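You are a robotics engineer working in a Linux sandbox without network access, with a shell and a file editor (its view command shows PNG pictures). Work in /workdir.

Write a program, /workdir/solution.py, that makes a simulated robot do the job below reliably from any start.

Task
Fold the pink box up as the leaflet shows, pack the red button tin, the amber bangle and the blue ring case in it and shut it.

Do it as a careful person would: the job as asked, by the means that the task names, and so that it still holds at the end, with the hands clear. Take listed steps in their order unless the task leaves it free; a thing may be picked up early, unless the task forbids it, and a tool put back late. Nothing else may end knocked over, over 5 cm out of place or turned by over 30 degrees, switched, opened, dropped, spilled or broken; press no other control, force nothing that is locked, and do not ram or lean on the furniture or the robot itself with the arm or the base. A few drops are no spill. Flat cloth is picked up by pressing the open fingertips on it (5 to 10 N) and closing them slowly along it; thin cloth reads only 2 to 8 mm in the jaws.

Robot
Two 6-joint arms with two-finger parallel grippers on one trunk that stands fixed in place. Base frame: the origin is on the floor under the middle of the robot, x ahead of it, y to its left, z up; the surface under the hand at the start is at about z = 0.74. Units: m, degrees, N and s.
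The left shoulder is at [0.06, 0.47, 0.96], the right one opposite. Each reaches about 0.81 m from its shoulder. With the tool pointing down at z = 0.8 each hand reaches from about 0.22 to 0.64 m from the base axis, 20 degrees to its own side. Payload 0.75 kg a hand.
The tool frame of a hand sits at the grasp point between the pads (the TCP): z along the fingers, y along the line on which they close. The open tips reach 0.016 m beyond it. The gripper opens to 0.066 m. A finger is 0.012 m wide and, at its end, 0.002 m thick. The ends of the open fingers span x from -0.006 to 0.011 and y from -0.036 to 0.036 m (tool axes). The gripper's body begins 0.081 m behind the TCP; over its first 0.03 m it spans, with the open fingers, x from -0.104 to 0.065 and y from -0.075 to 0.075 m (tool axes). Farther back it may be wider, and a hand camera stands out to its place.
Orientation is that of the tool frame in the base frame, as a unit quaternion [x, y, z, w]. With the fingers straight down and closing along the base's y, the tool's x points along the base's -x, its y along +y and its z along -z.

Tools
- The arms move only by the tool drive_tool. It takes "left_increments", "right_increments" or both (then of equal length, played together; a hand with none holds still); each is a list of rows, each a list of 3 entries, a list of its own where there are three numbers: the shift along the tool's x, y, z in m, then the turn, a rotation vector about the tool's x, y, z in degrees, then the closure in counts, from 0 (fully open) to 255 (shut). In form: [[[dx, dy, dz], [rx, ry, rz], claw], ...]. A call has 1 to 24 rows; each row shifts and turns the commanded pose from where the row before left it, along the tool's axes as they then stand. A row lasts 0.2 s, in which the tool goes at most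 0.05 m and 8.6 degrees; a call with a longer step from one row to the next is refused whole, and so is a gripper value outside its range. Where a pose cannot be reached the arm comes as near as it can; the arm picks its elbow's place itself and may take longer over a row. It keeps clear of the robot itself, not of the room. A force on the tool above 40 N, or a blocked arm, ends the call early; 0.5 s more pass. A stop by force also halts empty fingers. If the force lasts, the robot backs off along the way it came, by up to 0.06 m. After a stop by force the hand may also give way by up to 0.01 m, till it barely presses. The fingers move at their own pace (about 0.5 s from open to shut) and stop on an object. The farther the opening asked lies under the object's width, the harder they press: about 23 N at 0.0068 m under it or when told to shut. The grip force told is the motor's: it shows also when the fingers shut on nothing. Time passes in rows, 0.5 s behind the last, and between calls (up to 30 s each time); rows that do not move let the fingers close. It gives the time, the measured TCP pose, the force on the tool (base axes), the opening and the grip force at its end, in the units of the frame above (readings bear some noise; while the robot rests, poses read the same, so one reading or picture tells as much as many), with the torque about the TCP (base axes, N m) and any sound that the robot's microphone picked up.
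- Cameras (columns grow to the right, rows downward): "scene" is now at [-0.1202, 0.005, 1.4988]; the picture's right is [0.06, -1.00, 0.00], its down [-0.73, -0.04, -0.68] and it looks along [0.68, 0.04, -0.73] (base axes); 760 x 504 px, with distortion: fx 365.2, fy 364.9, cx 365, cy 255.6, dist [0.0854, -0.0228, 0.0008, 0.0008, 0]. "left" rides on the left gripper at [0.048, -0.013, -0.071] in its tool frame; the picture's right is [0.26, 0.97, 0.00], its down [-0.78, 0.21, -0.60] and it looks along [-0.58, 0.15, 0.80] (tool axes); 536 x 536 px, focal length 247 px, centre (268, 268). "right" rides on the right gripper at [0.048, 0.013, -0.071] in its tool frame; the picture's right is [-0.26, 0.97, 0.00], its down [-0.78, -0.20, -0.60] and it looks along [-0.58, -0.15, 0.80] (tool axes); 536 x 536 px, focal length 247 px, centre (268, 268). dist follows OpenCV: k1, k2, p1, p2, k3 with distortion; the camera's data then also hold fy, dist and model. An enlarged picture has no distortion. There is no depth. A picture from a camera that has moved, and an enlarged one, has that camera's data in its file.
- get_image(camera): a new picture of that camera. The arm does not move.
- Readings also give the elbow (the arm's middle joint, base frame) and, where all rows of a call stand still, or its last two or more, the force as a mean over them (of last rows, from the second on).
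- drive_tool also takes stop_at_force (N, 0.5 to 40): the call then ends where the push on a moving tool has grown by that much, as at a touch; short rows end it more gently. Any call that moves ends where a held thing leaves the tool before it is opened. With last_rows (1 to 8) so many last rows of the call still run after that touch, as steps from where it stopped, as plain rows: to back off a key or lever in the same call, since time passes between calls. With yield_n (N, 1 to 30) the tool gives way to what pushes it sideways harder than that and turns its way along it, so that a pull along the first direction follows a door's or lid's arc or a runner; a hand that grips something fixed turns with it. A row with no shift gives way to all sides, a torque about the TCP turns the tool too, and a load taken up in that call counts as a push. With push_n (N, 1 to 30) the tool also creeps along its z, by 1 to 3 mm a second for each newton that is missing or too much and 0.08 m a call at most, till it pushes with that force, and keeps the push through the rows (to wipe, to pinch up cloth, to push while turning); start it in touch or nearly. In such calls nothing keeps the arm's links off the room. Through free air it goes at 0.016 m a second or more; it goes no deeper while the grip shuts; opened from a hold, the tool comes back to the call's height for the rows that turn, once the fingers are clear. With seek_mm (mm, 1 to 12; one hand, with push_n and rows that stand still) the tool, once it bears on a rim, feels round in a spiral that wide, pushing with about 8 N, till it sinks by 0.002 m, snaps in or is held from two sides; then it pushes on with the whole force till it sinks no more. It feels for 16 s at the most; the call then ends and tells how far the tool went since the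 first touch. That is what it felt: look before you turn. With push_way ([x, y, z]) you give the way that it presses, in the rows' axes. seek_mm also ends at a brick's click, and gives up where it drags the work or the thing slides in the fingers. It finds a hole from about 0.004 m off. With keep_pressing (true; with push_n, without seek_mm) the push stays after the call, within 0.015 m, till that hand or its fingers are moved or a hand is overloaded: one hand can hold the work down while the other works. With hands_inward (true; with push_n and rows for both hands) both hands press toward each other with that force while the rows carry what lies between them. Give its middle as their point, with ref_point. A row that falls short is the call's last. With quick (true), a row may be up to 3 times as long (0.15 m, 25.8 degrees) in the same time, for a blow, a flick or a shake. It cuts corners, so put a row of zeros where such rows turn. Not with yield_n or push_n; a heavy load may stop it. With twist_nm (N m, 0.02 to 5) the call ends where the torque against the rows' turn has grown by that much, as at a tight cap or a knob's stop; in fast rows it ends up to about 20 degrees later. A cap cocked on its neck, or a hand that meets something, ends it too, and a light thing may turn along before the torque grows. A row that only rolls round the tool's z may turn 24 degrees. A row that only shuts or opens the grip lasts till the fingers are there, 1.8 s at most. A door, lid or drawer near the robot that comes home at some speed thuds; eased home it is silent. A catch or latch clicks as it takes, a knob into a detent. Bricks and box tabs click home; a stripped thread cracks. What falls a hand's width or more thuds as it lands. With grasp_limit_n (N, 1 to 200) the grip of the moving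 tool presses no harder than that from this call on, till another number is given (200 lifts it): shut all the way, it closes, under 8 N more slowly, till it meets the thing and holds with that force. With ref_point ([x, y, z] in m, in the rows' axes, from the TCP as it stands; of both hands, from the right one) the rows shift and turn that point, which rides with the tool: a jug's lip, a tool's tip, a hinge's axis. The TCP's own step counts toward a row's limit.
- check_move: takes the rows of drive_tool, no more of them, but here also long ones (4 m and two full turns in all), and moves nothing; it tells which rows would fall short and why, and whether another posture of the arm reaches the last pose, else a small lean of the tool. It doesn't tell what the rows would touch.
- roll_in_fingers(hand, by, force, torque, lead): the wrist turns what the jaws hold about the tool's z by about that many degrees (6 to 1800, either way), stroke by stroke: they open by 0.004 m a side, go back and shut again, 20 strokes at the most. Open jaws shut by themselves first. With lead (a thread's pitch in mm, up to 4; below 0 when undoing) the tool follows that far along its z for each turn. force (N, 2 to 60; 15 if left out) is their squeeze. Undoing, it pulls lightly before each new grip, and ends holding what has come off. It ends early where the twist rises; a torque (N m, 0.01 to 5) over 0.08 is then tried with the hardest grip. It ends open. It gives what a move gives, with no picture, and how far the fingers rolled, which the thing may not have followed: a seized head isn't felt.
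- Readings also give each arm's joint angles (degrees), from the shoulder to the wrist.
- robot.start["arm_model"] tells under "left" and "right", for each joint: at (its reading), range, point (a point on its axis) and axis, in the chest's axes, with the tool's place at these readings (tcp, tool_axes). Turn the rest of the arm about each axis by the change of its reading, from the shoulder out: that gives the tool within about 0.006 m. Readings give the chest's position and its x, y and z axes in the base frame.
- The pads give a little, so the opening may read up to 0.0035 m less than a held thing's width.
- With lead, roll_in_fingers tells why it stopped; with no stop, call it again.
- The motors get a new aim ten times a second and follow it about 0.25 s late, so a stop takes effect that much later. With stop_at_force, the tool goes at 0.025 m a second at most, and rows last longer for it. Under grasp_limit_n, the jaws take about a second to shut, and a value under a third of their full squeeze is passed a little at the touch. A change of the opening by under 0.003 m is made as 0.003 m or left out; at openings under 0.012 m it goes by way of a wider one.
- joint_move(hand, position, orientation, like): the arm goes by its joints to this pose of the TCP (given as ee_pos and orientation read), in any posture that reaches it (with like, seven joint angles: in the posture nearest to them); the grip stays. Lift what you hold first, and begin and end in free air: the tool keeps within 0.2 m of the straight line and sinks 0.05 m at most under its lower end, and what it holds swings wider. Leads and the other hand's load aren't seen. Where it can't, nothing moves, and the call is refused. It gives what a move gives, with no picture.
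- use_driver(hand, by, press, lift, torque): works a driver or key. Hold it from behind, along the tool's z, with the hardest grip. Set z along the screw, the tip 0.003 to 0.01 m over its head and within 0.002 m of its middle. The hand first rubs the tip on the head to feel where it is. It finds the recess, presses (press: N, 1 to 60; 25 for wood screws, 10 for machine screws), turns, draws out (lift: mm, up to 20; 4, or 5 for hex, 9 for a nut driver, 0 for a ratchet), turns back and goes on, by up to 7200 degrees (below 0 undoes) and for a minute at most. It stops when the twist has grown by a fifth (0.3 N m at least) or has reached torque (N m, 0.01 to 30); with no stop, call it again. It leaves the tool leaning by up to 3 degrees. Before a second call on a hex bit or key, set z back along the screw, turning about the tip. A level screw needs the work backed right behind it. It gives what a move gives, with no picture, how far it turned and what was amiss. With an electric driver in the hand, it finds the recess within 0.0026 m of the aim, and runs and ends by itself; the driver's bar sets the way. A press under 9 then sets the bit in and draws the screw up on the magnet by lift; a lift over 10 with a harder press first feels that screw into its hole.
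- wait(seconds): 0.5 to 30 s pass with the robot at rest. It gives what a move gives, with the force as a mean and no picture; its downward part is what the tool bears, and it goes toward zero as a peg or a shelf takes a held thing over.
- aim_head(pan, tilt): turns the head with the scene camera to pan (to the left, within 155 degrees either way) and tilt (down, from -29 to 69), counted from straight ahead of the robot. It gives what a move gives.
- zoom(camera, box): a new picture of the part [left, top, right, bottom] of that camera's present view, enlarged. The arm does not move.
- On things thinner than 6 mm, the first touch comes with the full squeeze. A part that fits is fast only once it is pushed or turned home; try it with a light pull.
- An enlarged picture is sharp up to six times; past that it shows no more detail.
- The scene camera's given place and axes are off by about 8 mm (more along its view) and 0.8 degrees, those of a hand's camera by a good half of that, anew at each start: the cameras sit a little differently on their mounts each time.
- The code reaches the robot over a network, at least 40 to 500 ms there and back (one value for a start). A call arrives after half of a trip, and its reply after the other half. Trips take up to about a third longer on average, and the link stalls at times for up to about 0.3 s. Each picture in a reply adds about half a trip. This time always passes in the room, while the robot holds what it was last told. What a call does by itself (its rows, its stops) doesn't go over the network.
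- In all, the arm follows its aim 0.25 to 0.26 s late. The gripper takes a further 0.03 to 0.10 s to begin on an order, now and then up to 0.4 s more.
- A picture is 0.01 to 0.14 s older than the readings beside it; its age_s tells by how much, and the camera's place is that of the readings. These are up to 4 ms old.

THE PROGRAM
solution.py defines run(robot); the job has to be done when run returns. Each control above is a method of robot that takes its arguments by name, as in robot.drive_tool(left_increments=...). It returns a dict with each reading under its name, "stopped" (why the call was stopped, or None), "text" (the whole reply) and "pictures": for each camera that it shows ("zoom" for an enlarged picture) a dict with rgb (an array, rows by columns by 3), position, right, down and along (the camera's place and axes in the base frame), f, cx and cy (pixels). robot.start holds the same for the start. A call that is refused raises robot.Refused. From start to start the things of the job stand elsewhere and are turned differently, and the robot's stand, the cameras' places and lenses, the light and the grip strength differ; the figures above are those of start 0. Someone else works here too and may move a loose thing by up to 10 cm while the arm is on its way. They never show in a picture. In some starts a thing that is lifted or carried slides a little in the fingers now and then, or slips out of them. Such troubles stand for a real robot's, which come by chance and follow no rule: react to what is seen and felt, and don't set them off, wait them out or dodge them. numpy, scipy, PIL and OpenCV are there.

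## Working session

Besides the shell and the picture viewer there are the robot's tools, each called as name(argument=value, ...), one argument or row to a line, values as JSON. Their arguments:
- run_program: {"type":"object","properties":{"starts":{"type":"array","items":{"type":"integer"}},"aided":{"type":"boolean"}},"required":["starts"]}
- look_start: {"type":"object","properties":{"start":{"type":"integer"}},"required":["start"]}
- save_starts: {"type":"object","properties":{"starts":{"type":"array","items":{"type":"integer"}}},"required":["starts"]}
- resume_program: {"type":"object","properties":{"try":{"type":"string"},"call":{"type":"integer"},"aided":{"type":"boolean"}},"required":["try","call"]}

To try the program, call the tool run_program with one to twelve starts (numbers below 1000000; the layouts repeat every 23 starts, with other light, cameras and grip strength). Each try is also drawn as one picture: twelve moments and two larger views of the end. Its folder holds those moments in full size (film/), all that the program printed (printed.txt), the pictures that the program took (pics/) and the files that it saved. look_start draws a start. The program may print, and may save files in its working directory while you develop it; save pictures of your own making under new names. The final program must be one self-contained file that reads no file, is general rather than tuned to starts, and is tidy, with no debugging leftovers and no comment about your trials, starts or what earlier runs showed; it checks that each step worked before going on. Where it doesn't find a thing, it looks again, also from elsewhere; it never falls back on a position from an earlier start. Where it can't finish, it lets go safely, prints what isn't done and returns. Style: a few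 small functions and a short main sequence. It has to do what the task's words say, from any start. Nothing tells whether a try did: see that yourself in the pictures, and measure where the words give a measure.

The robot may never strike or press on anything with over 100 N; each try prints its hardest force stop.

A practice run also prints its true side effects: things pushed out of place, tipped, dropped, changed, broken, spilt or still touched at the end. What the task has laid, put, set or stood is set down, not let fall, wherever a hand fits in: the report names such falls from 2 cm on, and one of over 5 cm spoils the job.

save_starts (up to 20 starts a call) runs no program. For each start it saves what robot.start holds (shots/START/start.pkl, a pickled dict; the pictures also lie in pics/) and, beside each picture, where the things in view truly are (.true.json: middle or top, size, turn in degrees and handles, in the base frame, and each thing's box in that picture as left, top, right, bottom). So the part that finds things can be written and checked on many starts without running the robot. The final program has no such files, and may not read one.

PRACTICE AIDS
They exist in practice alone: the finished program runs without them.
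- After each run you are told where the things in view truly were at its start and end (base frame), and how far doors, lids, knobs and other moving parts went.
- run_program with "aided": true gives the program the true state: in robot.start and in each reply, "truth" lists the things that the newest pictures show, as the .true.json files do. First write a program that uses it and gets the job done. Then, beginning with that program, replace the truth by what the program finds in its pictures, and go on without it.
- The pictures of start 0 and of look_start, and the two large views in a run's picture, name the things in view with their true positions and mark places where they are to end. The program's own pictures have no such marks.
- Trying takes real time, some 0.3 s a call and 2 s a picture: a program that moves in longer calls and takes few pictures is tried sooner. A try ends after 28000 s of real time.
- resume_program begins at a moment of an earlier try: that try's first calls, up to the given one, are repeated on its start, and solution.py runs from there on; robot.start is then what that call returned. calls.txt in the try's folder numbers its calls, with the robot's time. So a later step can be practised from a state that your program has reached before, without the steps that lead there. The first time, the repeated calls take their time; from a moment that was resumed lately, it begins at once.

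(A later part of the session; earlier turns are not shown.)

```bash
cd /workdir && cat src/d_rig.py src/c_belief.py
```

```text
# ---------------------------------------------------------------- driving the robot


class Trouble(Exception):
    """A step did not work."""


def read_pose(readings, hand):
    return np.array(readings[hand + "_ee_pos"], float), Rotation.from_quat(readings[hand + "_orientation"]).as_matrix()


def between(A, B, t):
    return A[0] + t * (B[0] - A[0]), A[1] @ expm(t * logm(A[1].T @ B[1]))


def rows_through(way):
    """The way, a list of poses with their openings, cut into steps that a row may take."""
    rows = way[:1]
    for (last, _), (pose, opening) in zip(way, way[1:]):
        d = change(last, pose)
        n = int(np.ceil(max(np.linalg.norm(d[:3]) / 0.049, np.degrees(np.linalg.norm(d[3:])) / 8.5, 1e-9)))
        rows += [(between(last, pose, i / n), opening) for i in range(1, n + 1)]
    for i in range(len(rows) - 2, 0, -1):
        if abs(rows[i][1] - rows[i + 1][1]) < 0.0033:  # the gripper makes no smaller steps
            rows[i] = rows[i][0], rows[i + 1][1]
    return rows


def row(last, pose, opening):
    d = change(last, pose)
    return [d[:3].tolist(), np.degrees(d[3:]).tolist(), int(round(255 * (1 - np.clip(opening / OPEN, 0, 1))))]


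class Arm:
    """What one arm was last asked for: a true pose, a push and the tool's point that gives it."""

    def __init__(self, pose):
        self.pose, self.push, self.point, self.command = pose, np.zeros(3), TIP, pose
        self.q, self.drag, self.trim, self.opening = None, np.zeros(6), np.zeros(6), OPEN
        self.lost = False


class Rig:
    """The robot, driven in true poses of the base frame."""

    def __init__(self, robot):
        self.robot, self.readings, self.belief, self.clicks = robot, dict(robot.start), Belief(), 0
        self.scene = Picture(robot.start["pictures"]["scene"])
        self.arms = {hand: Arm(read_pose(self.readings, hand)) for hand in HANDS}
        for hand, arm in self.arms.items():
            picture = Picture(robot.start["pictures"][hand])
            self.belief.mount[hand] = find_mount(picture, comp(inv(arm.pose), picture.pose))
            self.anchor(hand)

    def call(self, control, **arguments):
        reply = getattr(self.robot, control)(**arguments)
        self.readings.update(reply)
        self.clicks += str(reply.get("heard")).count("click")
        return reply

    def joints(self, hand):
        told = np.delete(np.array(self.readings[hand + "_joint angles"], float), 2)
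        return joints_for(hand, read_pose(self.readings, hand), told)[0]

    def tool(self, hand):
        return self.belief.tool(hand, self.joints(hand))

    def force(self, hand):
        return np.array(self.readings[hand + "_force"], float)

    def opening(self, hand):
        return self.readings[hand + "_opening"]

    def restart(self, hand, command):
        arm = self.arms[hand]
        arm.command, arm.pose, arm.q = command, self.tool(hand), self.joints(hand)
        arm.push, arm.drag, arm.trim, arm.lost = np.zeros(3), np.zeros(6), np.zeros(6), False

    def anchor(self, hand):
        """Send the arm to where it is, so that its commanded pose is known."""
        p, R = read_pose(self.readings, hand)
        self.call("joint_move", hand=hand, position=p.tolist(), orientation=Rotation.from_matrix(R).as_quat().tolist())
        self.restart(hand, (p, R))

    def command(self, hand, pose, push, point):
        """The pose to command so that the tool comes to a true pose and its point pushes with that force."""
        arm = self.arms[hand]
        q = self.belief.joints(hand, pose, arm.q)
        axes, points, tool = chain(hand, q)
        levers = np.cross(axes, put(tool, point) - points)
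        q = q + np.degrees(levers @ push / STIFFNESS)
        arm.drag = np.clip(arm.drag + (q - arm.q) / 0.08, -1, 1)
        arm.trim = arm.trim * np.exp(-abs(q - arm.q) / 10)
        arm.q, arm.pose, arm.push, arm.point = q, pose, push, point
        load = np.clip(1 + push[2] / 20, 0.3, 1)
        friction = np.array([0.1, -1.6 * levers[1, 2] * load, 0.42 * load, 0.15, 0.18, 0.18])
        return chain(hand, q + arm.drag * friction + SAG * levers[:, 2] + arm.trim)[2]

    def plan(self, hand, poses, push=(0, 0, 0), point=TIP, step=0.025, turn=7.0, openings=None):
        """The commands through these poses; `push` is one force to end with, or one for each pose."""
        arm, way = self.arms[hand], []
        for i, (pose, force) in enumerate(zip(poses, np.broadcast_to(np.array(push, float), (len(poses), 3)))):
            pose = pose[0] + max(TABLE - 0.004 - put(pose, TIP)[2], 0) * Z, pose[1]
            start, before, d = arm.pose, arm.push, change(arm.pose, pose)
            width, wider = arm.opening, 0 if openings is None else openings[i] - arm.opening
            n = int(np.ceil(max(np.linalg.norm(d[:3]) / step, np.degrees(np.linalg.norm(d[3:])) / turn,
                                np.linalg.norm(force - before) / 4, abs(wider) / 0.0036, 1e-9)))
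            way += [(self.command(hand, between(start, pose, t), before + t * (force - before), point),
                     width + (t - 1 / n) * wider) for t in np.arange(1, n + 1) / n]
            arm.opening += wider
        return way

    def drive(self, ways, rest=1, **options):
        """Play each hand's commands and rest for some rows; tells whether a held thing stayed in the fingers."""
        ways = {hand: [(self.arms[hand].command, None)] + way for hand, way in ways.items()}
        ways = {hand: rows_through(way + [(way[-1][0], self.arms[hand].opening)] * rest) for hand, way in ways.items()}
        count = max(map(len, ways.values()))
        for hand, way in ways.items():
            way += [(way[-1][0], self.arms[hand].opening)] * (count - len(way))
        for i in range(0, count - 1, 24):
            rows = {hand + "_increments": [row(last, *now) for (last, _), now in zip(way[i:i + 24], way[i + 1:])]
                    for hand, way in ways.items()}
            reply = self.call("drive_tool", **options, **rows)
            if reply["stopped"]:
                for hand in HANDS:
                    self.restart(hand, read_pose(reply, hand))
                    self.arms[hand].lost = True
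                if "left the tool" in reply["stopped"]:
                    return False
                raise Trouble("an arm met something")
            for hand in ways:
                self.arms[hand].lost |= hand + " hand out of reach" in reply["text"]
        for hand, way in ways.items():
            self.arms[hand].command = way[-1][0]
        return True

    def move(self, hand, poses, opening=None, push=(0, 0, 0), point=TIP, step=0.025, turn=7.0, openings=None,
             **options):
        if opening is not None:
            self.arms[hand].opening = opening
        return self.drive({hand: self.plan(hand, poses, push, point, step, turn, openings)}, **options)

    def grip(self, hand, opening, **options):
        return self.move(hand, [], opening, **options)

    def shift(self, hand, by, opening=None, **options):
        p, R = self.arms[hand].pose
        return self.move(hand, [(p + by, R)], opening, **options)

    def travel(self, hand, pose, opening=None, height=0.11):
        """Rise, swing over by the joints and come down to a pose."""
        def raised(pose):
            return pose[0] + max(0, TABLE + height - put(pose, TIP)[2]) * Z, pose[1]

        arm = self.arms[hand]
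        if arm.lost:
            self.move(hand, [raised(arm.pose)])
            self.anchor(hand)
        start, end = raised(arm.pose), raised(pose)
        a, b = joints_for(hand, start, arm.q)[0], joints_for(hand, end)[0]
        way = [chain(hand, a + t * (b - a))[2] for t in np.linspace(0, 1, int(abs(b - a).max() / 7) + 2)]
        way = [(between(start, end, t)[0], R) for t, (_, R) in zip(np.linspace(0, 1, len(way)), way)]
        return self.move(hand, way + [pose], opening, step=0.04, turn=8.0, rest=2)

    def park(self, hand):
        pose = np.array([0.27, 0.36 if hand == "left" else -0.44, 1.0]), aim(0, 0, 90)
        if np.linalg.norm(change(self.arms[hand].pose, pose)) > 0.001:
            self.travel(hand, pose, OPEN)

    def withdraw(self):
        """Let go of everything and take both hands away."""
        for _ in range(3):
            with suppress(Trouble, self.robot.Refused):
                for hand, arm in self.arms.items():
                    if arm.pose[0][2] < TABLE + 0.2:
                        self.move(hand, [self.tool(hand)], rest=0)
                        self.grip(hand, min(self.opening(hand) + 0.012, OPEN), grasp_limit_n=200, rest=3)
                        self.shift(hand, -0.07 * arm.pose[1][:, 2])
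                for hand in HANDS:
                    self.park(hand)
                return

    def settle(self, hand, poses, within=0.0008, point=TIP, **options):
        """Go through poses in free air and take out what the soft joints leave at the last."""
        arm = self.arms[hand]
        self.move(hand, poses, rest=2, **options)
        for _ in range(3):
            if np.linalg.norm(put(arm.pose, point) - put(self.tool(hand), point)) < within:
                break
            arm.trim, arm.q = arm.trim + np.clip(0.7 * (arm.q - self.joints(hand)), -0.5, 0.5), self.joints(hand)
            self.move(hand, [arm.pose])

    def at(self, point, axes, of=TIP):
        """The tool pose that puts its point `of` on a point of the box frame, with axes given in that frame."""
        return comp(self.belief.box(), (np.asarray(point, float) - axes @ of, axes))

    def where(self, hand, point=TIP):
        """A point of the tool in the box frame."""
        return put(comp(inv(self.belief.box()), self.tool(hand)), point)

    def say(self, *a, **k):
        pass

    def picture(self, camera):
        return Picture(self.call("get_image", camera=camera)["pictures"][camera])

    def close_up(self, points):
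        """An enlarged scene picture that holds these points."""
        p = self.scene.project(self.belief.camera("scene", self.scene), np.asarray(points))
        size = np.array(self.scene.light.shape[::-1], float)
        half = size * np.clip((np.ptp(p, axis=0) / size).max() * 1.15, 1 / 6, 0.99) / 2
        middle = np.clip((p.min(0) + p.max(0)) / 2, half, size - half)
        return Picture(self.call("zoom", camera="scene", box=[*(middle - half), *(middle + half)])["pictures"]["zoom"])

    def wide_view(self):
        return self.close_up(PLAN[::25, ::25].reshape(-1, 3))

    def look(self, hand):
        """Update the belief from a hand camera's picture of the box."""
        return self.belief.update(hand, self.picture(hand), self.joints(hand), (50, 40, 30, 20, 12, 8, 5, 3, 3))

    def measure(self, folds):
        """Fit the box, and some folds within their ranges, to a scene picture; tells how much card strays."""
        belief = self.belief
        swept = np.vstack([card_points({**belief.angles, **{name: ends[i] for name, ends in folds.items()}})
                           for i in (0, 1)])
        picture = self.close_up(put(belief.box(), swept))
        belief.doubt_box(0.01)
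        for step, doubt, joint in ((6, 6, True), (2, 2, False)):
            for name in folds:
                choices = {fold: np.arange(folds[fold][0], folds[fold][1] + 1, step)
                           for fold in folds if fold == name or joint and fold == PANELS[name][0]}
                for fold, angle in find_folds(picture, belief.view("scene", picture), belief.angles, choices).items():
                    belief.expect(fold, angle, doubt)
            agree = belief.update("scene", picture, reaches=(40, 30, 20, 12, 8, 5, 3, 3))
        seen, stray = card_match(picture, belief.view("scene", picture), belief.angles)
        self.say(f"measured {agree} {seen:.2f} {stray:.3f}", picture=picture)
        return stray if agree >= 60 and seen > 0.5 else 1.0

    def search(self, folds, spread=45):
        """Look for the box all over the table, trying the doubtful folds across their ranges; the likeliest beliefs."""
        belief, picture, found = self.belief, self.wide_view(), []
        camera = belief.camera("scene", picture)
        for values in product(*(np.linspace(*ends, 4) for ends in folds.values())):
            guess = dict(zip(folds, values))
            found.append((find_card(picture, camera, {**belief.angles, **guess}, belief.place, spread), guess))
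        beliefs = []
        for (_, *place), guess in sorted(found, key=lambda item: -item[0][0])[:12]:
            if all(np.linalg.norm(other.place[:2] - place[:2]) > 0.01 for other in beliefs):
                beliefs.append(deepcopy(belief))
                beliefs[-1].x[Belief.BOX] = place
                for name, angle in guess.items():
                    beliefs[-1].expect(name, angle, 10)
        return beliefs[:3]

    def survey(self, folds=()):
        """With both hands out of the way, see where the box is and how some of its folds stand."""
        def fit(start, doubtful, cost):
            self.belief = deepcopy(start)
            try:
                fits.append((self.measure(doubtful) + cost, self.belief))
            finally:
                self.belief = before
            fits.sort(key=lambda item: item[0])

        for hand in HANDS:
            self.park(hand)
        before, folds, fits = self.belief, dict(folds), []
        fit(before, folds, 0)
        if fits[0][0] > 0.008:
            starts = self.search(folds)
            for start in starts:
                fit(start, folds, 0.004)
            if fits[0][0] > 0.012:
                bent = {name: (max(angle - 48, 0), angle + 18) for name, angle in before.angles.items()
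                        if angle > 5 and name not in before.locked}
                fit(starts[0], {**bent, **folds}, 0.008)
        if fits[0][0] > 0.15:
            raise Trouble("the box is not to be seen as it should be")
        self.belief = fits[0][1]
        return self.belief.angles

    def until(self, done, action, failure, tries=3):
        """Do something, again if need be, until a check shows that it is done."""
        for left in range(tries, -1, -1):
            try:
                if done():
                    return
                if left:
                    action()
            except (Trouble, self.robot.Refused) as trouble:
                self.say(f"TROUBLE {trouble}")
                self.withdraw()
        raise Trouble(failure)
# ---------------------------------------------------------------- what the robot believes


class Belief:
    """A Kalman filter over the arms' and cameras' errors, the box's pose and its fold angles."""

    JOINTS = {"left": slice(0, 6), "right": slice(6, 12)}
    SHIFT = {"left": slice(12, 15), "right": slice(15, 18)}
    CAMERA = {"left": slice(18, 24), "right": slice(24, 30), "scene": slice(30, 36)}
    BOX, FOLDS = slice(36, 39), slice(39, 39 + len(CREASES))

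    def __init__(self):
        arm, mount = np.radians([1, 1, 1.3, 3.5, 1.5, 3.5]), mm(0.7, 0.7, 0.7, 5, 5, 5)
        self.P = np.diag(np.r_[arm, arm, [0.001] * 6, mount, mount, mm(6, 6, 12, 14, 14, 14),
                               0.04, 0.04, 0.1, [0.002] * len(CREASES)] ** 2)
        self.x = np.zeros(len(self.P))
        self.mount, self.locked = {}, ()

    def box(self, x=None):
        return standing((self.x if x is None else x)[self.BOX])

    @property
    def angles(self):
        return dict(zip(CREASES, np.degrees(self.x[self.FOLDS])))

    def expect(self, name, degrees, doubt):
        """Start afresh on a fold angle."""
        i = self.FOLDS.start + CREASES.index(name)
        self.P[i], self.P[:, i] = 0, 0
        self.x[i], self.P[i, i] = np.radians(degrees), np.radians(doubt) ** 2

    @property
    def place(self):
        return self.x[self.BOX].copy()

    def trust_scene(self):
        """From now on take the scene camera's pose as known."""
        self.P[self.CAMERA["scene"]], self.P[:, self.CAMERA["scene"]] = 0, 0

    def doubt_box(self, metres):
        self.P[self.BOX, self.BOX] += np.diag(np.array([metres, metres, 6 * metres]) ** 2)

    def tool(self, hand, q, x=None):
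        """Where the tool is when its joints read so."""
        x = self.x if x is None else x
        p, R = chain(hand, q + np.degrees(x[self.JOINTS[hand]]))[2]
        return p + x[self.SHIFT[hand]], R

    def joints(self, hand, pose, like):
        """What the joints read when the tool is truly at a pose."""
        q = joints_for(hand, (pose[0] - self.x[self.SHIFT[hand]], pose[1]), like)[0]
        return q - np.degrees(self.x[self.JOINTS[hand]])

    def camera(self, name, picture, q=None, x=None):
        """The true pose of the camera that took a picture."""
        x = self.x if x is None else x
        pose = picture.pose if name == "scene" else comp(self.tool(name, q, x), self.mount[name])
        return nudge(pose, x[self.CAMERA[name]])

    def view(self, name, picture, q=None, x=None):
        """The same in the box frame."""
        return comp(inv(self.box(x)), self.camera(name, picture, q, x))

    def update(self, name, picture, q=None, reaches=(30, 20, 12, 8, 5, 3, 3), least=40):
        """Take in a picture of the box; tells how many edge points agree with the result."""
        now, steps = self.view(name, picture, q), np.eye(len(self.x))
        G = np.stack([change(now, self.view(name, picture, q, self.x + 1e-4 * d)) / 1e-4 for d in steps], 1)
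        G = np.vstack([G, steps[self.FOLDS]])
        slack = mm(0.5, 0.5, 0.5, 1, 1, 1) if name == "scene" else mm(0.8, 0.8, 0.8, 4, 4, 4)
        before = G @ self.P @ G.T + np.diag(np.r_[slack, [0.003] * len(CREASES)] ** 2)
        y, after, agree = fit_card(picture, now, self.angles, before, reaches)
        if agree >= least:
            gain = self.P @ G.T @ np.linalg.inv(before)
            self.x = self.x + gain @ y
            self.P = self.P - gain @ (before - after) @ gain.T
        return agree
```

```bash
cd /workdir && cat src/e_fold.py src/f_front.py
```

```text
# ---------------------------------------------------------------- sliding the box about

# Where, and with what axes, the left hand holds the box down while the right one works on a side wall or on the lid.
BACKING = {"near": (mm(58, 167, 2), aim(30, -95, 150)), "far": (mm(-58, 167, 2), aim(35, -92, 90)),
           "lid": (mm(0, 70.5, 54.5), aim(46, -90, 0))}


def leaning(hand, point, closing, least=0):
    """Tool axes in the base frame that lean away from the shoulder just enough to reach a point."""
    d = point - shoulder(hand)
    for lean in range(least, 42, 3):
        axes = aim(lean, np.degrees(np.arctan2(d[1], d[0])), closing)
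        if joints_for(hand, (point - axes @ TIP, axes))[1] > 0.025:
            break
    return axes


def slide(g, goal, force=12):
    """Press a fingertip of each hand on the flat card and slide the box to (x, y, yaw)."""
    start = g.belief.place
    count = int(np.abs((goal - start) * [1, 1, 0.3]).max() / 0.008) + 2
    boxes = [standing(start + t * (goal - start)) for t in np.linspace(0, 1, count)]
    ways, tips = {}, {}
    for hand, along in zip(HANDS, (155, -155)):
        spot = min((mm(across, along, 2) for across in (0, -55, 55)),
                   key=lambda spot: max(abs(put(box, spot)[0] - 0.37) for box in boxes))
        points = [put(box, spot) for box in boxes]
        axes = leaning(hand, max(points, key=lambda p: np.linalg.norm(p - shoulder(hand))), 90)
        tips[hand] = lowest(axes, 0)
        ways[hand] = [(p - axes @ tips[hand], axes) for p in points]
        g.travel(hand, (ways[hand][0][0] + 0.008 * Z, axes), 0)
    g.drive({hand: g.plan(hand, way[:1], -force * Z, tips[hand]) for hand, way in ways.items()})
    plans = {}
    for hand, way in ways.items():
        d, level = way[-1][0] - way[0][0], (put(g.tool(hand), tips[hand])[2] - TABLE - 0.002) * Z
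        push = force * (0.3 * d / max(np.linalg.norm(d), 0.005) - Z)
        plans[hand] = g.plan(hand, [(p + level, R) for p, R in way], push, tips[hand])
    g.drive(plans, rest=2)
    g.drive({hand: g.plan(hand, [g.tool(hand), (g.tool(hand)[0] + 0.03 * Z, g.tool(hand)[1])]) for hand in HANDS})
    g.belief.x[Belief.BOX] = goal


def take_edge(g, hand, pose, wide=0.034):
    """Come down astride the top edge of a standing panel and grip it."""
    g.travel(hand, (pose[0] - 0.035 * pose[1][:, 2], pose[1]), wide, height=0.09)
    g.settle(hand, [pose], within=0.002)
    g.grip(hand, 0, grasp_limit_n=15, rest=6)


def leave_edge(g, hand, wide=0.02):
    g.grip(hand, wide, grasp_limit_n=200, rest=2)
    g.shift(hand, -0.04 * g.arms[hand].pose[1][:, 2])


def carry(g, wall, goal):
    """Grip a standing wall and slide the box to (x, y, yaw) by it; tells which hand holds it."""
    hand, spot, along = {"far": ("right", mm(118, 0, 0), 90), "near": ("right", mm(-118, 0, 0), 90),
                         "front": ("left", mm(0, 110, 3), 0)}[wall]
    top = put(panel_poses(g.belief.angles)[wall], spot)
    start = g.belief.place
    boxes = [standing(start + t * (goal - start)) for t in np.linspace(0, 1, 5)]
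    grips = [aim(lean, along, along + turn) for lean in (0, 15, 30) for turn in (90, -90)]
    way = max(([comp(box, (top - axes @ TIP, axes)) for box in boxes] for axes in grips),
              key=lambda way: min(comfort(hand, way), 10))
    take_edge(g, hand, way[0])
    g.settle(hand, way[1:], within=0.002, step=0.012, turn=3)
    g.belief.x[Belief.BOX] = goal
    return hand


def bring(g, x, y):
    """Bring the box to a place, square to the robot."""
    def there():
        off = g.belief.place - goal
        return np.hypot(off[0], off[1]) < 0.012 and abs(off[2]) < np.radians(4)

    def shove():
        angles, place = g.belief.angles, g.belief.place
        walls = [wall for wall in ("near", "far") if angles[wall] > 62]
        if angles["back"] > 12 or angles["inner"] > 80 and place[1] > 0.08:
            walls = ["front"]
        if walls:
            leave_edge(g, carry(g, walls[-1] if min(x, place[0]) < 0.335 else walls[0], goal), 0.034)
        else:
            slide(g, goal)

    goal = np.array([x, y, 0.0])
    if not there():
        g.until(lambda: g.survey() and there(), shove, "the box does not slide", tries=6)


def hold(g, hand, spot, axes, force=12):
    """Press the card down with the shut fingers, and stay."""
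    tip = lowest(axes, 0)
    g.travel(hand, g.at(spot + 0.008 * Z, axes, tip), 0)
    g.move(hand, [g.at(spot, axes, tip)], push=-force * Z, point=tip, step=0.003)
    g.say("hold", hand, tip)
    if g.where(hand, tip)[2] > spot[2] + 0.005:
        raise Trouble("the hand does not get down on the card")


def let_go(g, hand, rise=0.07):
    g.move(hand, [g.tool(hand)], rest=0)
    g.shift(hand, rise * Z)


# ---------------------------------------------------------------- folding a flat panel up

# Ways to take a flat panel by its edge, tried in turn: the squeeze, the push toward the crease and the hand's roll.
BITES = ((11, 3, 0), (11, 5, -4), (9, 0, 0), (11, 5, 4), (13, 3, 0), (8, 5, 0))


class Pinch:
    """One hand astride a crease: one finger presses beside it, the other takes the panel up by its edge."""

    def __init__(self, g, hand, name, along, width, side):
        self.g, self.hand, self.width, self.side = g, hand, width, side
        self.backing = BACKING.get(name, BACKING["lid"])
        _, at, self.out, _ = PANELS[name]
        self.crease = at + along * abs(np.cross(Z, self.out))
        self.foot, self.opening, self.tilt, self.flat, self.height = self.crease, OPEN, 0, -2.2, 0.002
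        self.extra = self.inward = self.roll = 0

    def pose(self, tilt, opening=OPEN, lift=0.0):
        axes = rot(np.cross(self.out, Z), tilt) @ rot(self.out, self.roll) @ frame(-Z, self.side * self.out)
        lift += self.height + 0.0021 * max(np.sin(np.radians(tilt)), 0)
        return self.g.at(self.foot + lift * Z, axes, pad(-self.side, opening))

    def press(self, tilts, widths, force=None, turn=2, **options):
        """Go through these tilts and openings about the pressing finger; a slanting tip presses less, or it digs in."""
        g, hand = self.g, self.hand
        force = force or np.interp(tilts[-1], (15, 40), (21, 16))
        push = g.belief.box()[1] @ (-(force + self.extra) * Z - self.inward * self.out)
        if g.move(hand, list(map(self.pose, tilts, widths)), push=push, point=pad(-self.side, widths[-1]), turn=turn,
                  **options):
            self.extra = np.clip(self.extra + 0.8 * (force - g.force(hand)[2]), -8, 8)
        self.tilt, self.opening = tilts[-1], g.opening(hand)
        self.foot = g.where(hand, pad(-self.side, self.opening)) * [1, 1, 0]

    def meet_edge(self):
        """Learn the tilt that has one finger on the card and one on the table, and slide that one up to the edge."""
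        def feel(inward, down):
            pose = self.pose(self.flat - 4, wide, 0.004)
            g.move(hand, [(pose[0] + 0.001 * inward * ahead, pose[1])], push=-down * Z + min(inward, 3) * ahead,
                   point=outer, step=0.002, rest=2)
            g.say("felt", hand, outer)
            return g.where(hand, outer)

        g, hand, wide = self.g, self.hand, self.opening
        outer, ahead = pad(self.side, wide), g.belief.box()[1] @ -self.out
        table = feel(0, 6)[2]
        self.press([2], [wide], 18)
        self.height = g.where(hand, pad(-self.side, wide))[2]
        self.flat = 2 + np.degrees((table - g.where(hand, outer)[2]) / wide)
        inward, down = 0, 3
        for _ in range(10):
            if (feel(inward, down) - self.crease) @ self.out < self.width - 0.003 or inward > 20:
                break
            if inward and g.force(hand)[2] > 9:  # the tip has wedged itself on the table
                down -= 0.12 * g.force(hand)[2] - 0.6
            else:
                inward = max(inward + 4, 10)
        self.foot = g.where(hand, pad(-self.side, wide)) * [1, 1, 0]

    def shut(self, tilt, least, ahead=0.0, squeeze=9, turn=2):
        """Close the jaws a step about the pressing finger; tells how far they went."""
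        before, self.g.arms[self.hand].opening = self.opening, max(self.opening - 0.013, least)
        self.press([tilt], [max(before - ahead, least)], turn=turn, grasp_limit_n=squeeze, rest=2)
        self.g.say(f" b{tilt:.1f} x{self.extra:.0f}", self.hand, pad(self.side, self.opening))
        return before - self.opening

    def bite(self, gap):
        """Close on the edge of a flat panel, and set the outer finger hard on the table to take it as low as can be."""
        self.shut(self.flat, gap, 0, 12)
        self.g.arms[self.hand].opening = self.opening - 0.004
        self.press([self.flat - 1.5], [self.opening], grasp_limit_n=9, rest=2)
        self.shut(self.flat, gap)

    def lift(self, gap, squeeze, inward):
        """Hold the edge by friction and tilt the hand, for as long as the edge stays on the finger."""
        for tilt in (self.tilt + 2, self.tilt + 6, 12, 21, 30, 38, 46):
            firm = tilt < (25 if inward else 15)
            self.inward = inward * firm
            if self.shut(tilt, gap, 0, *((squeeze, 2) if firm else (7, 3))) > 0.0105:
                return
        self.g.call("wait", seconds=6)

    def wipe(self, gap, angle, goal):
        """Let the edge slide up the closing finger and bend the panel over with it; tells whether it would slide."""
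        most = min(goal - 90, 46)
        tilts, across = np.linspace(self.tilt, most, 7), np.radians(np.linspace(max(angle, 57), 90, 7))
        last = gap * np.sin(np.radians(goal)) / np.sin(np.radians(goal - most))
        tilts, widths = [*tilts, most], [*(gap * np.cos(np.radians(tilts)) + self.width * np.cos(across) + 0.001), last]
        self.g.arms[self.hand].opening = self.opening
        for part in (slice(0, 1), slice(1, 3), slice(3, 5), slice(5, 7), slice(7, 8)):
            self.press(tilts[part], widths[part], turn=3, openings=widths[part], grasp_limit_n=12, rest=3)
            self.g.say(f"wiped x{self.extra:.0f}", self.hand, pad(self.side, self.opening))
            if self.opening > widths[part][-1] + 0.006:
                break
        self.g.call("wait", seconds=8)
        return self.tilt > 5

    def release(self):
        """Open and stand the hand up before it rises; card may cling to a slanting tip, so the box is held down."""
        g, hand, slanting = self.g, self.hand, self.tilt > 25
        if slanting:
            with suppress(Trouble):
                hold(g, "left", *self.backing)
        g.say("held")
        for _ in range(3):
            self.extra, self.inward, self.opening = 0, 0, g.opening(hand)
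            with suppress(Trouble):
                self.press([self.tilt], [self.opening], 8, rest=0)
                g.arms[hand].opening = min(self.opening + 0.004, OPEN)
                self.press([self.tilt], [OPEN], 8, openings=[OPEN], grasp_limit_n=200, rest=2)
                self.press([min(self.tilt, 20)], [OPEN], 8, turn=4)
                break
        g.shift(hand, 0.065 * Z)
        if slanting:
            g.park(hand)
            let_go(g, "left")

    def stroke(self, angle, goal, bite):
        """Bend the panel on from the angle at which it rests, and let it go."""
        g, hand, flat = self.g, self.hand, angle < 5
        squeeze, inward, self.roll = bite if flat else (9, 0, 0)
        span = self.width * np.cos(np.radians(angle)) + (0 if flat else 0.004 + angle / 15000)
        gap = min(OPEN - span, 0.018 if flat else 0.024)
        self.foot, self.opening = self.crease - (gap - 0.005 * flat) * self.out, min(gap + span, OPEN)
        g.travel(hand, self.pose(-2, self.opening, 0.065), self.opening)
        g.settle(hand, [self.pose(-6 if flat else -1.5, self.opening, 0.01)])
        with suppress(Trouble):
            if flat:
                self.meet_edge()
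            self.press([self.flat + min(angle / 5, 3)], [self.opening], step=0.002)
            if flat:
                self.bite(gap)
            elif angle < 30:
                self.shut(self.tilt, gap, 0.004)
            if angle < 30 or not self.wipe(gap, angle, goal):
                self.lift(gap, squeeze, inward)
        self.release()


def fold_up(g, name, place, along, width, side, goal, least):
    """Bend a panel up to `goal`, stroke by stroke, until it rests at `least` degrees or stays just short of that."""
    def stands():
        seen.append(g.survey({name: (0, 110)})[name])
        return seen[-1] >= least or min(seen[-3:]) >= least - 5

    def stroke():
        bring(g, *place)
        Pinch(g, "right", name, along, width, side).stroke(max(g.belief.angles[name], 0), goal, next(bites))

    seen, bites = [0], cycle(BITES)
    bring(g, *place)
    g.until(stands, stroke, f"the {name} panel does not stay up", tries=15)


def fold_side_walls(g):
    fold_up(g, "far", (0.34, -0.15), -0.02, 0.052, -1, 154, 84)
    fold_up(g, "near", (0.4, -0.15), -0.02, 0.052, 1, 154, 84)


def fold_wings_and_flap(g):
    """The wings have to stand square to go in; the flap has to spring out, so that it holds the lid shut."""
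    fold_up(g, "near wing", (0.402, -0.01), -0.214, 0.0443, 1, 160, 88)
    fold_up(g, "far wing", (0.35, -0.01), -0.214, 0.0443, -1, 160, 87)
    fold_up(g, "flap", (0.35, -0.01), 0, 0.0443, -1, 108, 45)


# ---------------------------------------------------------------- ears


def fold_ear(g, wall, end, goal=150, radius=0.036):
    """Grip the ear by its top edge, turn it well past square about its crease and let it come back."""
    s, e = (1 if wall == "far" else -1), (1 if end == "front" else -1)
    name = f"{wall} {end} ear"

    def pose(angle, flip):
        way = rot(Z, s * e * angle) @ (e * Y)
        return g.at(mm(s * 86.3, e * 72.7, 36) + radius * way, frame(-Z, flip * np.cross(Z, way)))

    turns = np.linspace(g.belief.angles[name], goal, 12)
    flip = max((1, -1), key=lambda flip: comfort("right", [pose(angle, flip) for angle in turns]))
    first = pose(turns[0], flip)
    spot = put(panel_poses(g.belief.angles)[name], mm(s * 124, e * 72.7, 0) + e * radius * Y)
    take_edge(g, "right", g.at(spot * [1, 1, 0] + 0.036 * Z, g.belief.box()[1].T @ first[1]))
    g.say("gripped", "right")
    g.belief.expect(name, 85, 5)
    g.move("right", [pose(angle, flip) for angle in turns], rest=2)
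    g.say("turned", "right")
    g.call("wait", seconds=5)
    g.move("right", [pose(angle, flip) for angle in np.linspace(goal, 85, 5)], rest=0)
    leave_edge(g, "right")


def fold_ears(g, wall, x):
    """Fold both ears of a side wall while the left hand holds the blank down."""
    def open_ends(angles):
        return [end for end in ("back", "front") if angles[f"{wall} {end} ear"] < 72]

    def folded():
        ears = {name: (-24, 110 if angle > 20 else 30) for name, angle in g.belief.angles.items()
                if name.startswith(wall) and name.endswith("ear")}
        return not open_ends(g.survey({wall: (70, 100), **ears}))

    def fold():
        bring(g, x, -0.15)
        hold(g, "left", *BACKING[wall])
        fold_ear(g, wall, open_ends(g.belief.angles)[0])
        let_go(g, "left")

    g.until(folded, fold, f"the {wall} ears do not stay in", tries=6)


def fold_all_ears(g):
    fold_ears(g, "near", 0.395)
    fold_ears(g, "far", 0.33)


# ---------------------------------------------------------------- the front wall


class Fork:
    """The left hand astride the front wall, closing along the box's length.

    A step is the place of one fingertip (y, z), the hand's lean out over the front and its opening, in mm and degrees.
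    """

    def __init__(self, g, across=0):
        self.g, self.across = g, across

    def pose(self, side, y, z, lean, opening):
        return self.g.at(mm(self.across, y, z), rot(X, -lean) @ frame(-Z, Y), pad(side, opening / 1000))

    def come(self, side, *steps):
        self.g.travel("left", self.pose(side, *steps[0]), steps[0][3] / 1000, height=0.13)
        self.g.settle("left", [self.pose(side, *step) for step in steps[1:]], within=0.0015)

    def go(self, side, *steps, press=0, rest=2, **options):
        self.g.move("left", [self.pose(side, *step) for step in steps], openings=[step[3] / 1000 for step in steps],
                    push=-press * Z, point=pad(side, steps[-1][3] / 1000), step=0.008, turn=3, rest=rest, **options)
        self.g.say("fork", "left", pad(side, self.g.opening("left")))

    def lift(self, *angles):
        """Carry the front's free edge on the outer finger, from one angle of the wall to another."""
        steps = []
        for angle in np.linspace(*angles, 9):
            lean = np.clip(88 - angle, 4, 40)
            a, b = np.radians([angle, lean + 5])
            steps.append((76 + 108 * np.cos(a) - 18 * np.sin(b), max(108 * np.sin(a) - 18 * np.cos(b), 2), lean, 40))
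        self.go(1, *steps)


def start_front(g):
    """Tip the box by its far wall to get a finger under the front, and bend that up so it stays off the table."""
    carry(g, "far", np.array([0.32, -0.115, 0]))
    held, fork = g.arms["right"].pose, Fork(g, 55)
    g.move("right", [(held[0] + 0.024 * Z, held[1])], step=0.006, rest=2)
    g.say("tipped", "right")
    fork.come(1, (215, 25, 40, 40), (200, 4, 40, 40))
    fork.go(1, (174, 3, 40, 40))
    g.move("right", [held], push=-7 * Z, step=0.006)
    fork.lift(6, 42)
    g.call("wait", seconds=5)
    fork.lift(42, 14)
    fork.go(1, (205, 14, 40, 40), (215, 60, 40, 40))
    g.move("right", [held], rest=0)
    leave_edge(g, "right", 0.034)


def crease_top(g):
    """Stand the front up, then press it flat with the inner finger while the outer one folds its top up."""
    fork = Fork(g)
    fork.come(1, (215, 40, 40, 40), (200, 6, 40, 40))
    fork.lift(10, 86)
    g.call("wait", seconds=5)
    fork.go(-1, (68, 80, 2, 44), (96, 55, 0, 44))
    fork.go(-1, (101, 32, 0, 42), (110, 20, 0, 40))
    fork.go(-1, (115, 10, 0, 36), (116, 2, 0, 34), press=8)
    fork.go(-1, (116, 2, 0, 20), press=12)
    fork.go(-1, (116, 2, -16, 13), press=12, grasp_limit_n=14)
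    g.call("wait", seconds=8)
    fork.go(-1, (116, 2, -4, 50), press=6, grasp_limit_n=200)
    fork.go(-1, (108, 25, 0, 56), (100, 60, 0, 66), (100, 100, 0, 66))


def roll_front(g):
    """The inner finger brings the front up by its bent top and rolls the inner wall down; the outer one backs it."""
    fork = Fork(g)
    fork.come(-1, (180, 75, 46, 42), (152, 40, 46, 42))
    fork.go(-1, (140, 38, 46, 42), (126, 48, 46, 42), (112, 57, 46, 42), (95, 64, 46, 42))
    fork.go(-1, (76, 67, 46, 42))
    fork.go(-1, (60, 66, 46, 42))
    fork.go(1, (78, 34, 46, 42))
    fork.go(1, (77, 30, 40, 42), press=2)
    fork.go(1, (77, 28, 34, 42), press=4)
    fork.go(1, (77, 26, 28, 40), press=5, grasp_limit_n=20)
    fork.go(1, (77, 24, 22, 36), press=5)
    fork.go(1, (77, 22, 12, 26), press=4)
    fork.go(1, (77, 22, 2, 16), press=4)
    for _ in range(5):
        fork.go(1, (77, 17, 4, 0), rest=3, grasp_limit_n=200)
        if g.opening("left") < 0.0105:
            break
        g.call("wait", seconds=5)
        fork.go(1, (78, 17, 4, 24))
        fork.go(1, (77, 11, 4, 24))
        fork.go(1, (77, 11, 8, 0), rest=3)
    for lean, press in ((3, 6), (0, 12), (-2, 18), (-4, 24), (-4, 28), (-5, 32), (-6, 36)):
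        if g.clicks >= 2 or g.opening("left") > 0.018 or g.force("left")[2] > 33:
            break
        fork.go(1, (77, 19, lean, 0), press=press, rest=3, grasp_limit_n=200)
    g.move("left", [g.tool("left")])
    leave_edge(g, "left", 0.03)


def fold_front(g):
    """Fold the front wall up and roll its inner half over the ears until both tabs click."""
    def backed(action):
        hold(g, "right", mm(0, -46, 2), aim(35, 90, 90), 15)
        action(g)
        let_go(g, "right")

    def locked():
        if g.clicks >= 2:
            for name, angle in (("front", 89.5), ("top", 82), ("inner", 97.5), ("far", 90), ("near", 90)):
                g.belief.expect(name, angle, 0.5)
            g.belief.locked = ("front", "top", "inner", "far", "near", "far front ear", "near front ear")
            return g.survey({ear: (80, 100) for ear in CREASES if ear.endswith("back ear")})
        g.survey(folds)

    folds = {"front": (0, 90), "top": (0, 90), "inner": (0, 90)}
    g.until(lambda: g.survey({"front": (0, 60)})["front"] > 7, lambda: start_front(g), "the front does not come up")
    g.mark("started")
    g.until(lambda: g.survey({"front": (0, 90), "top": (0, 90)})["top"] > 30, lambda: backed(crease_top),
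            "the front's top does not bend")
    g.mark("creased")
    g.until(locked, lambda: backed(roll_front), "the front's tabs do not click home")
```

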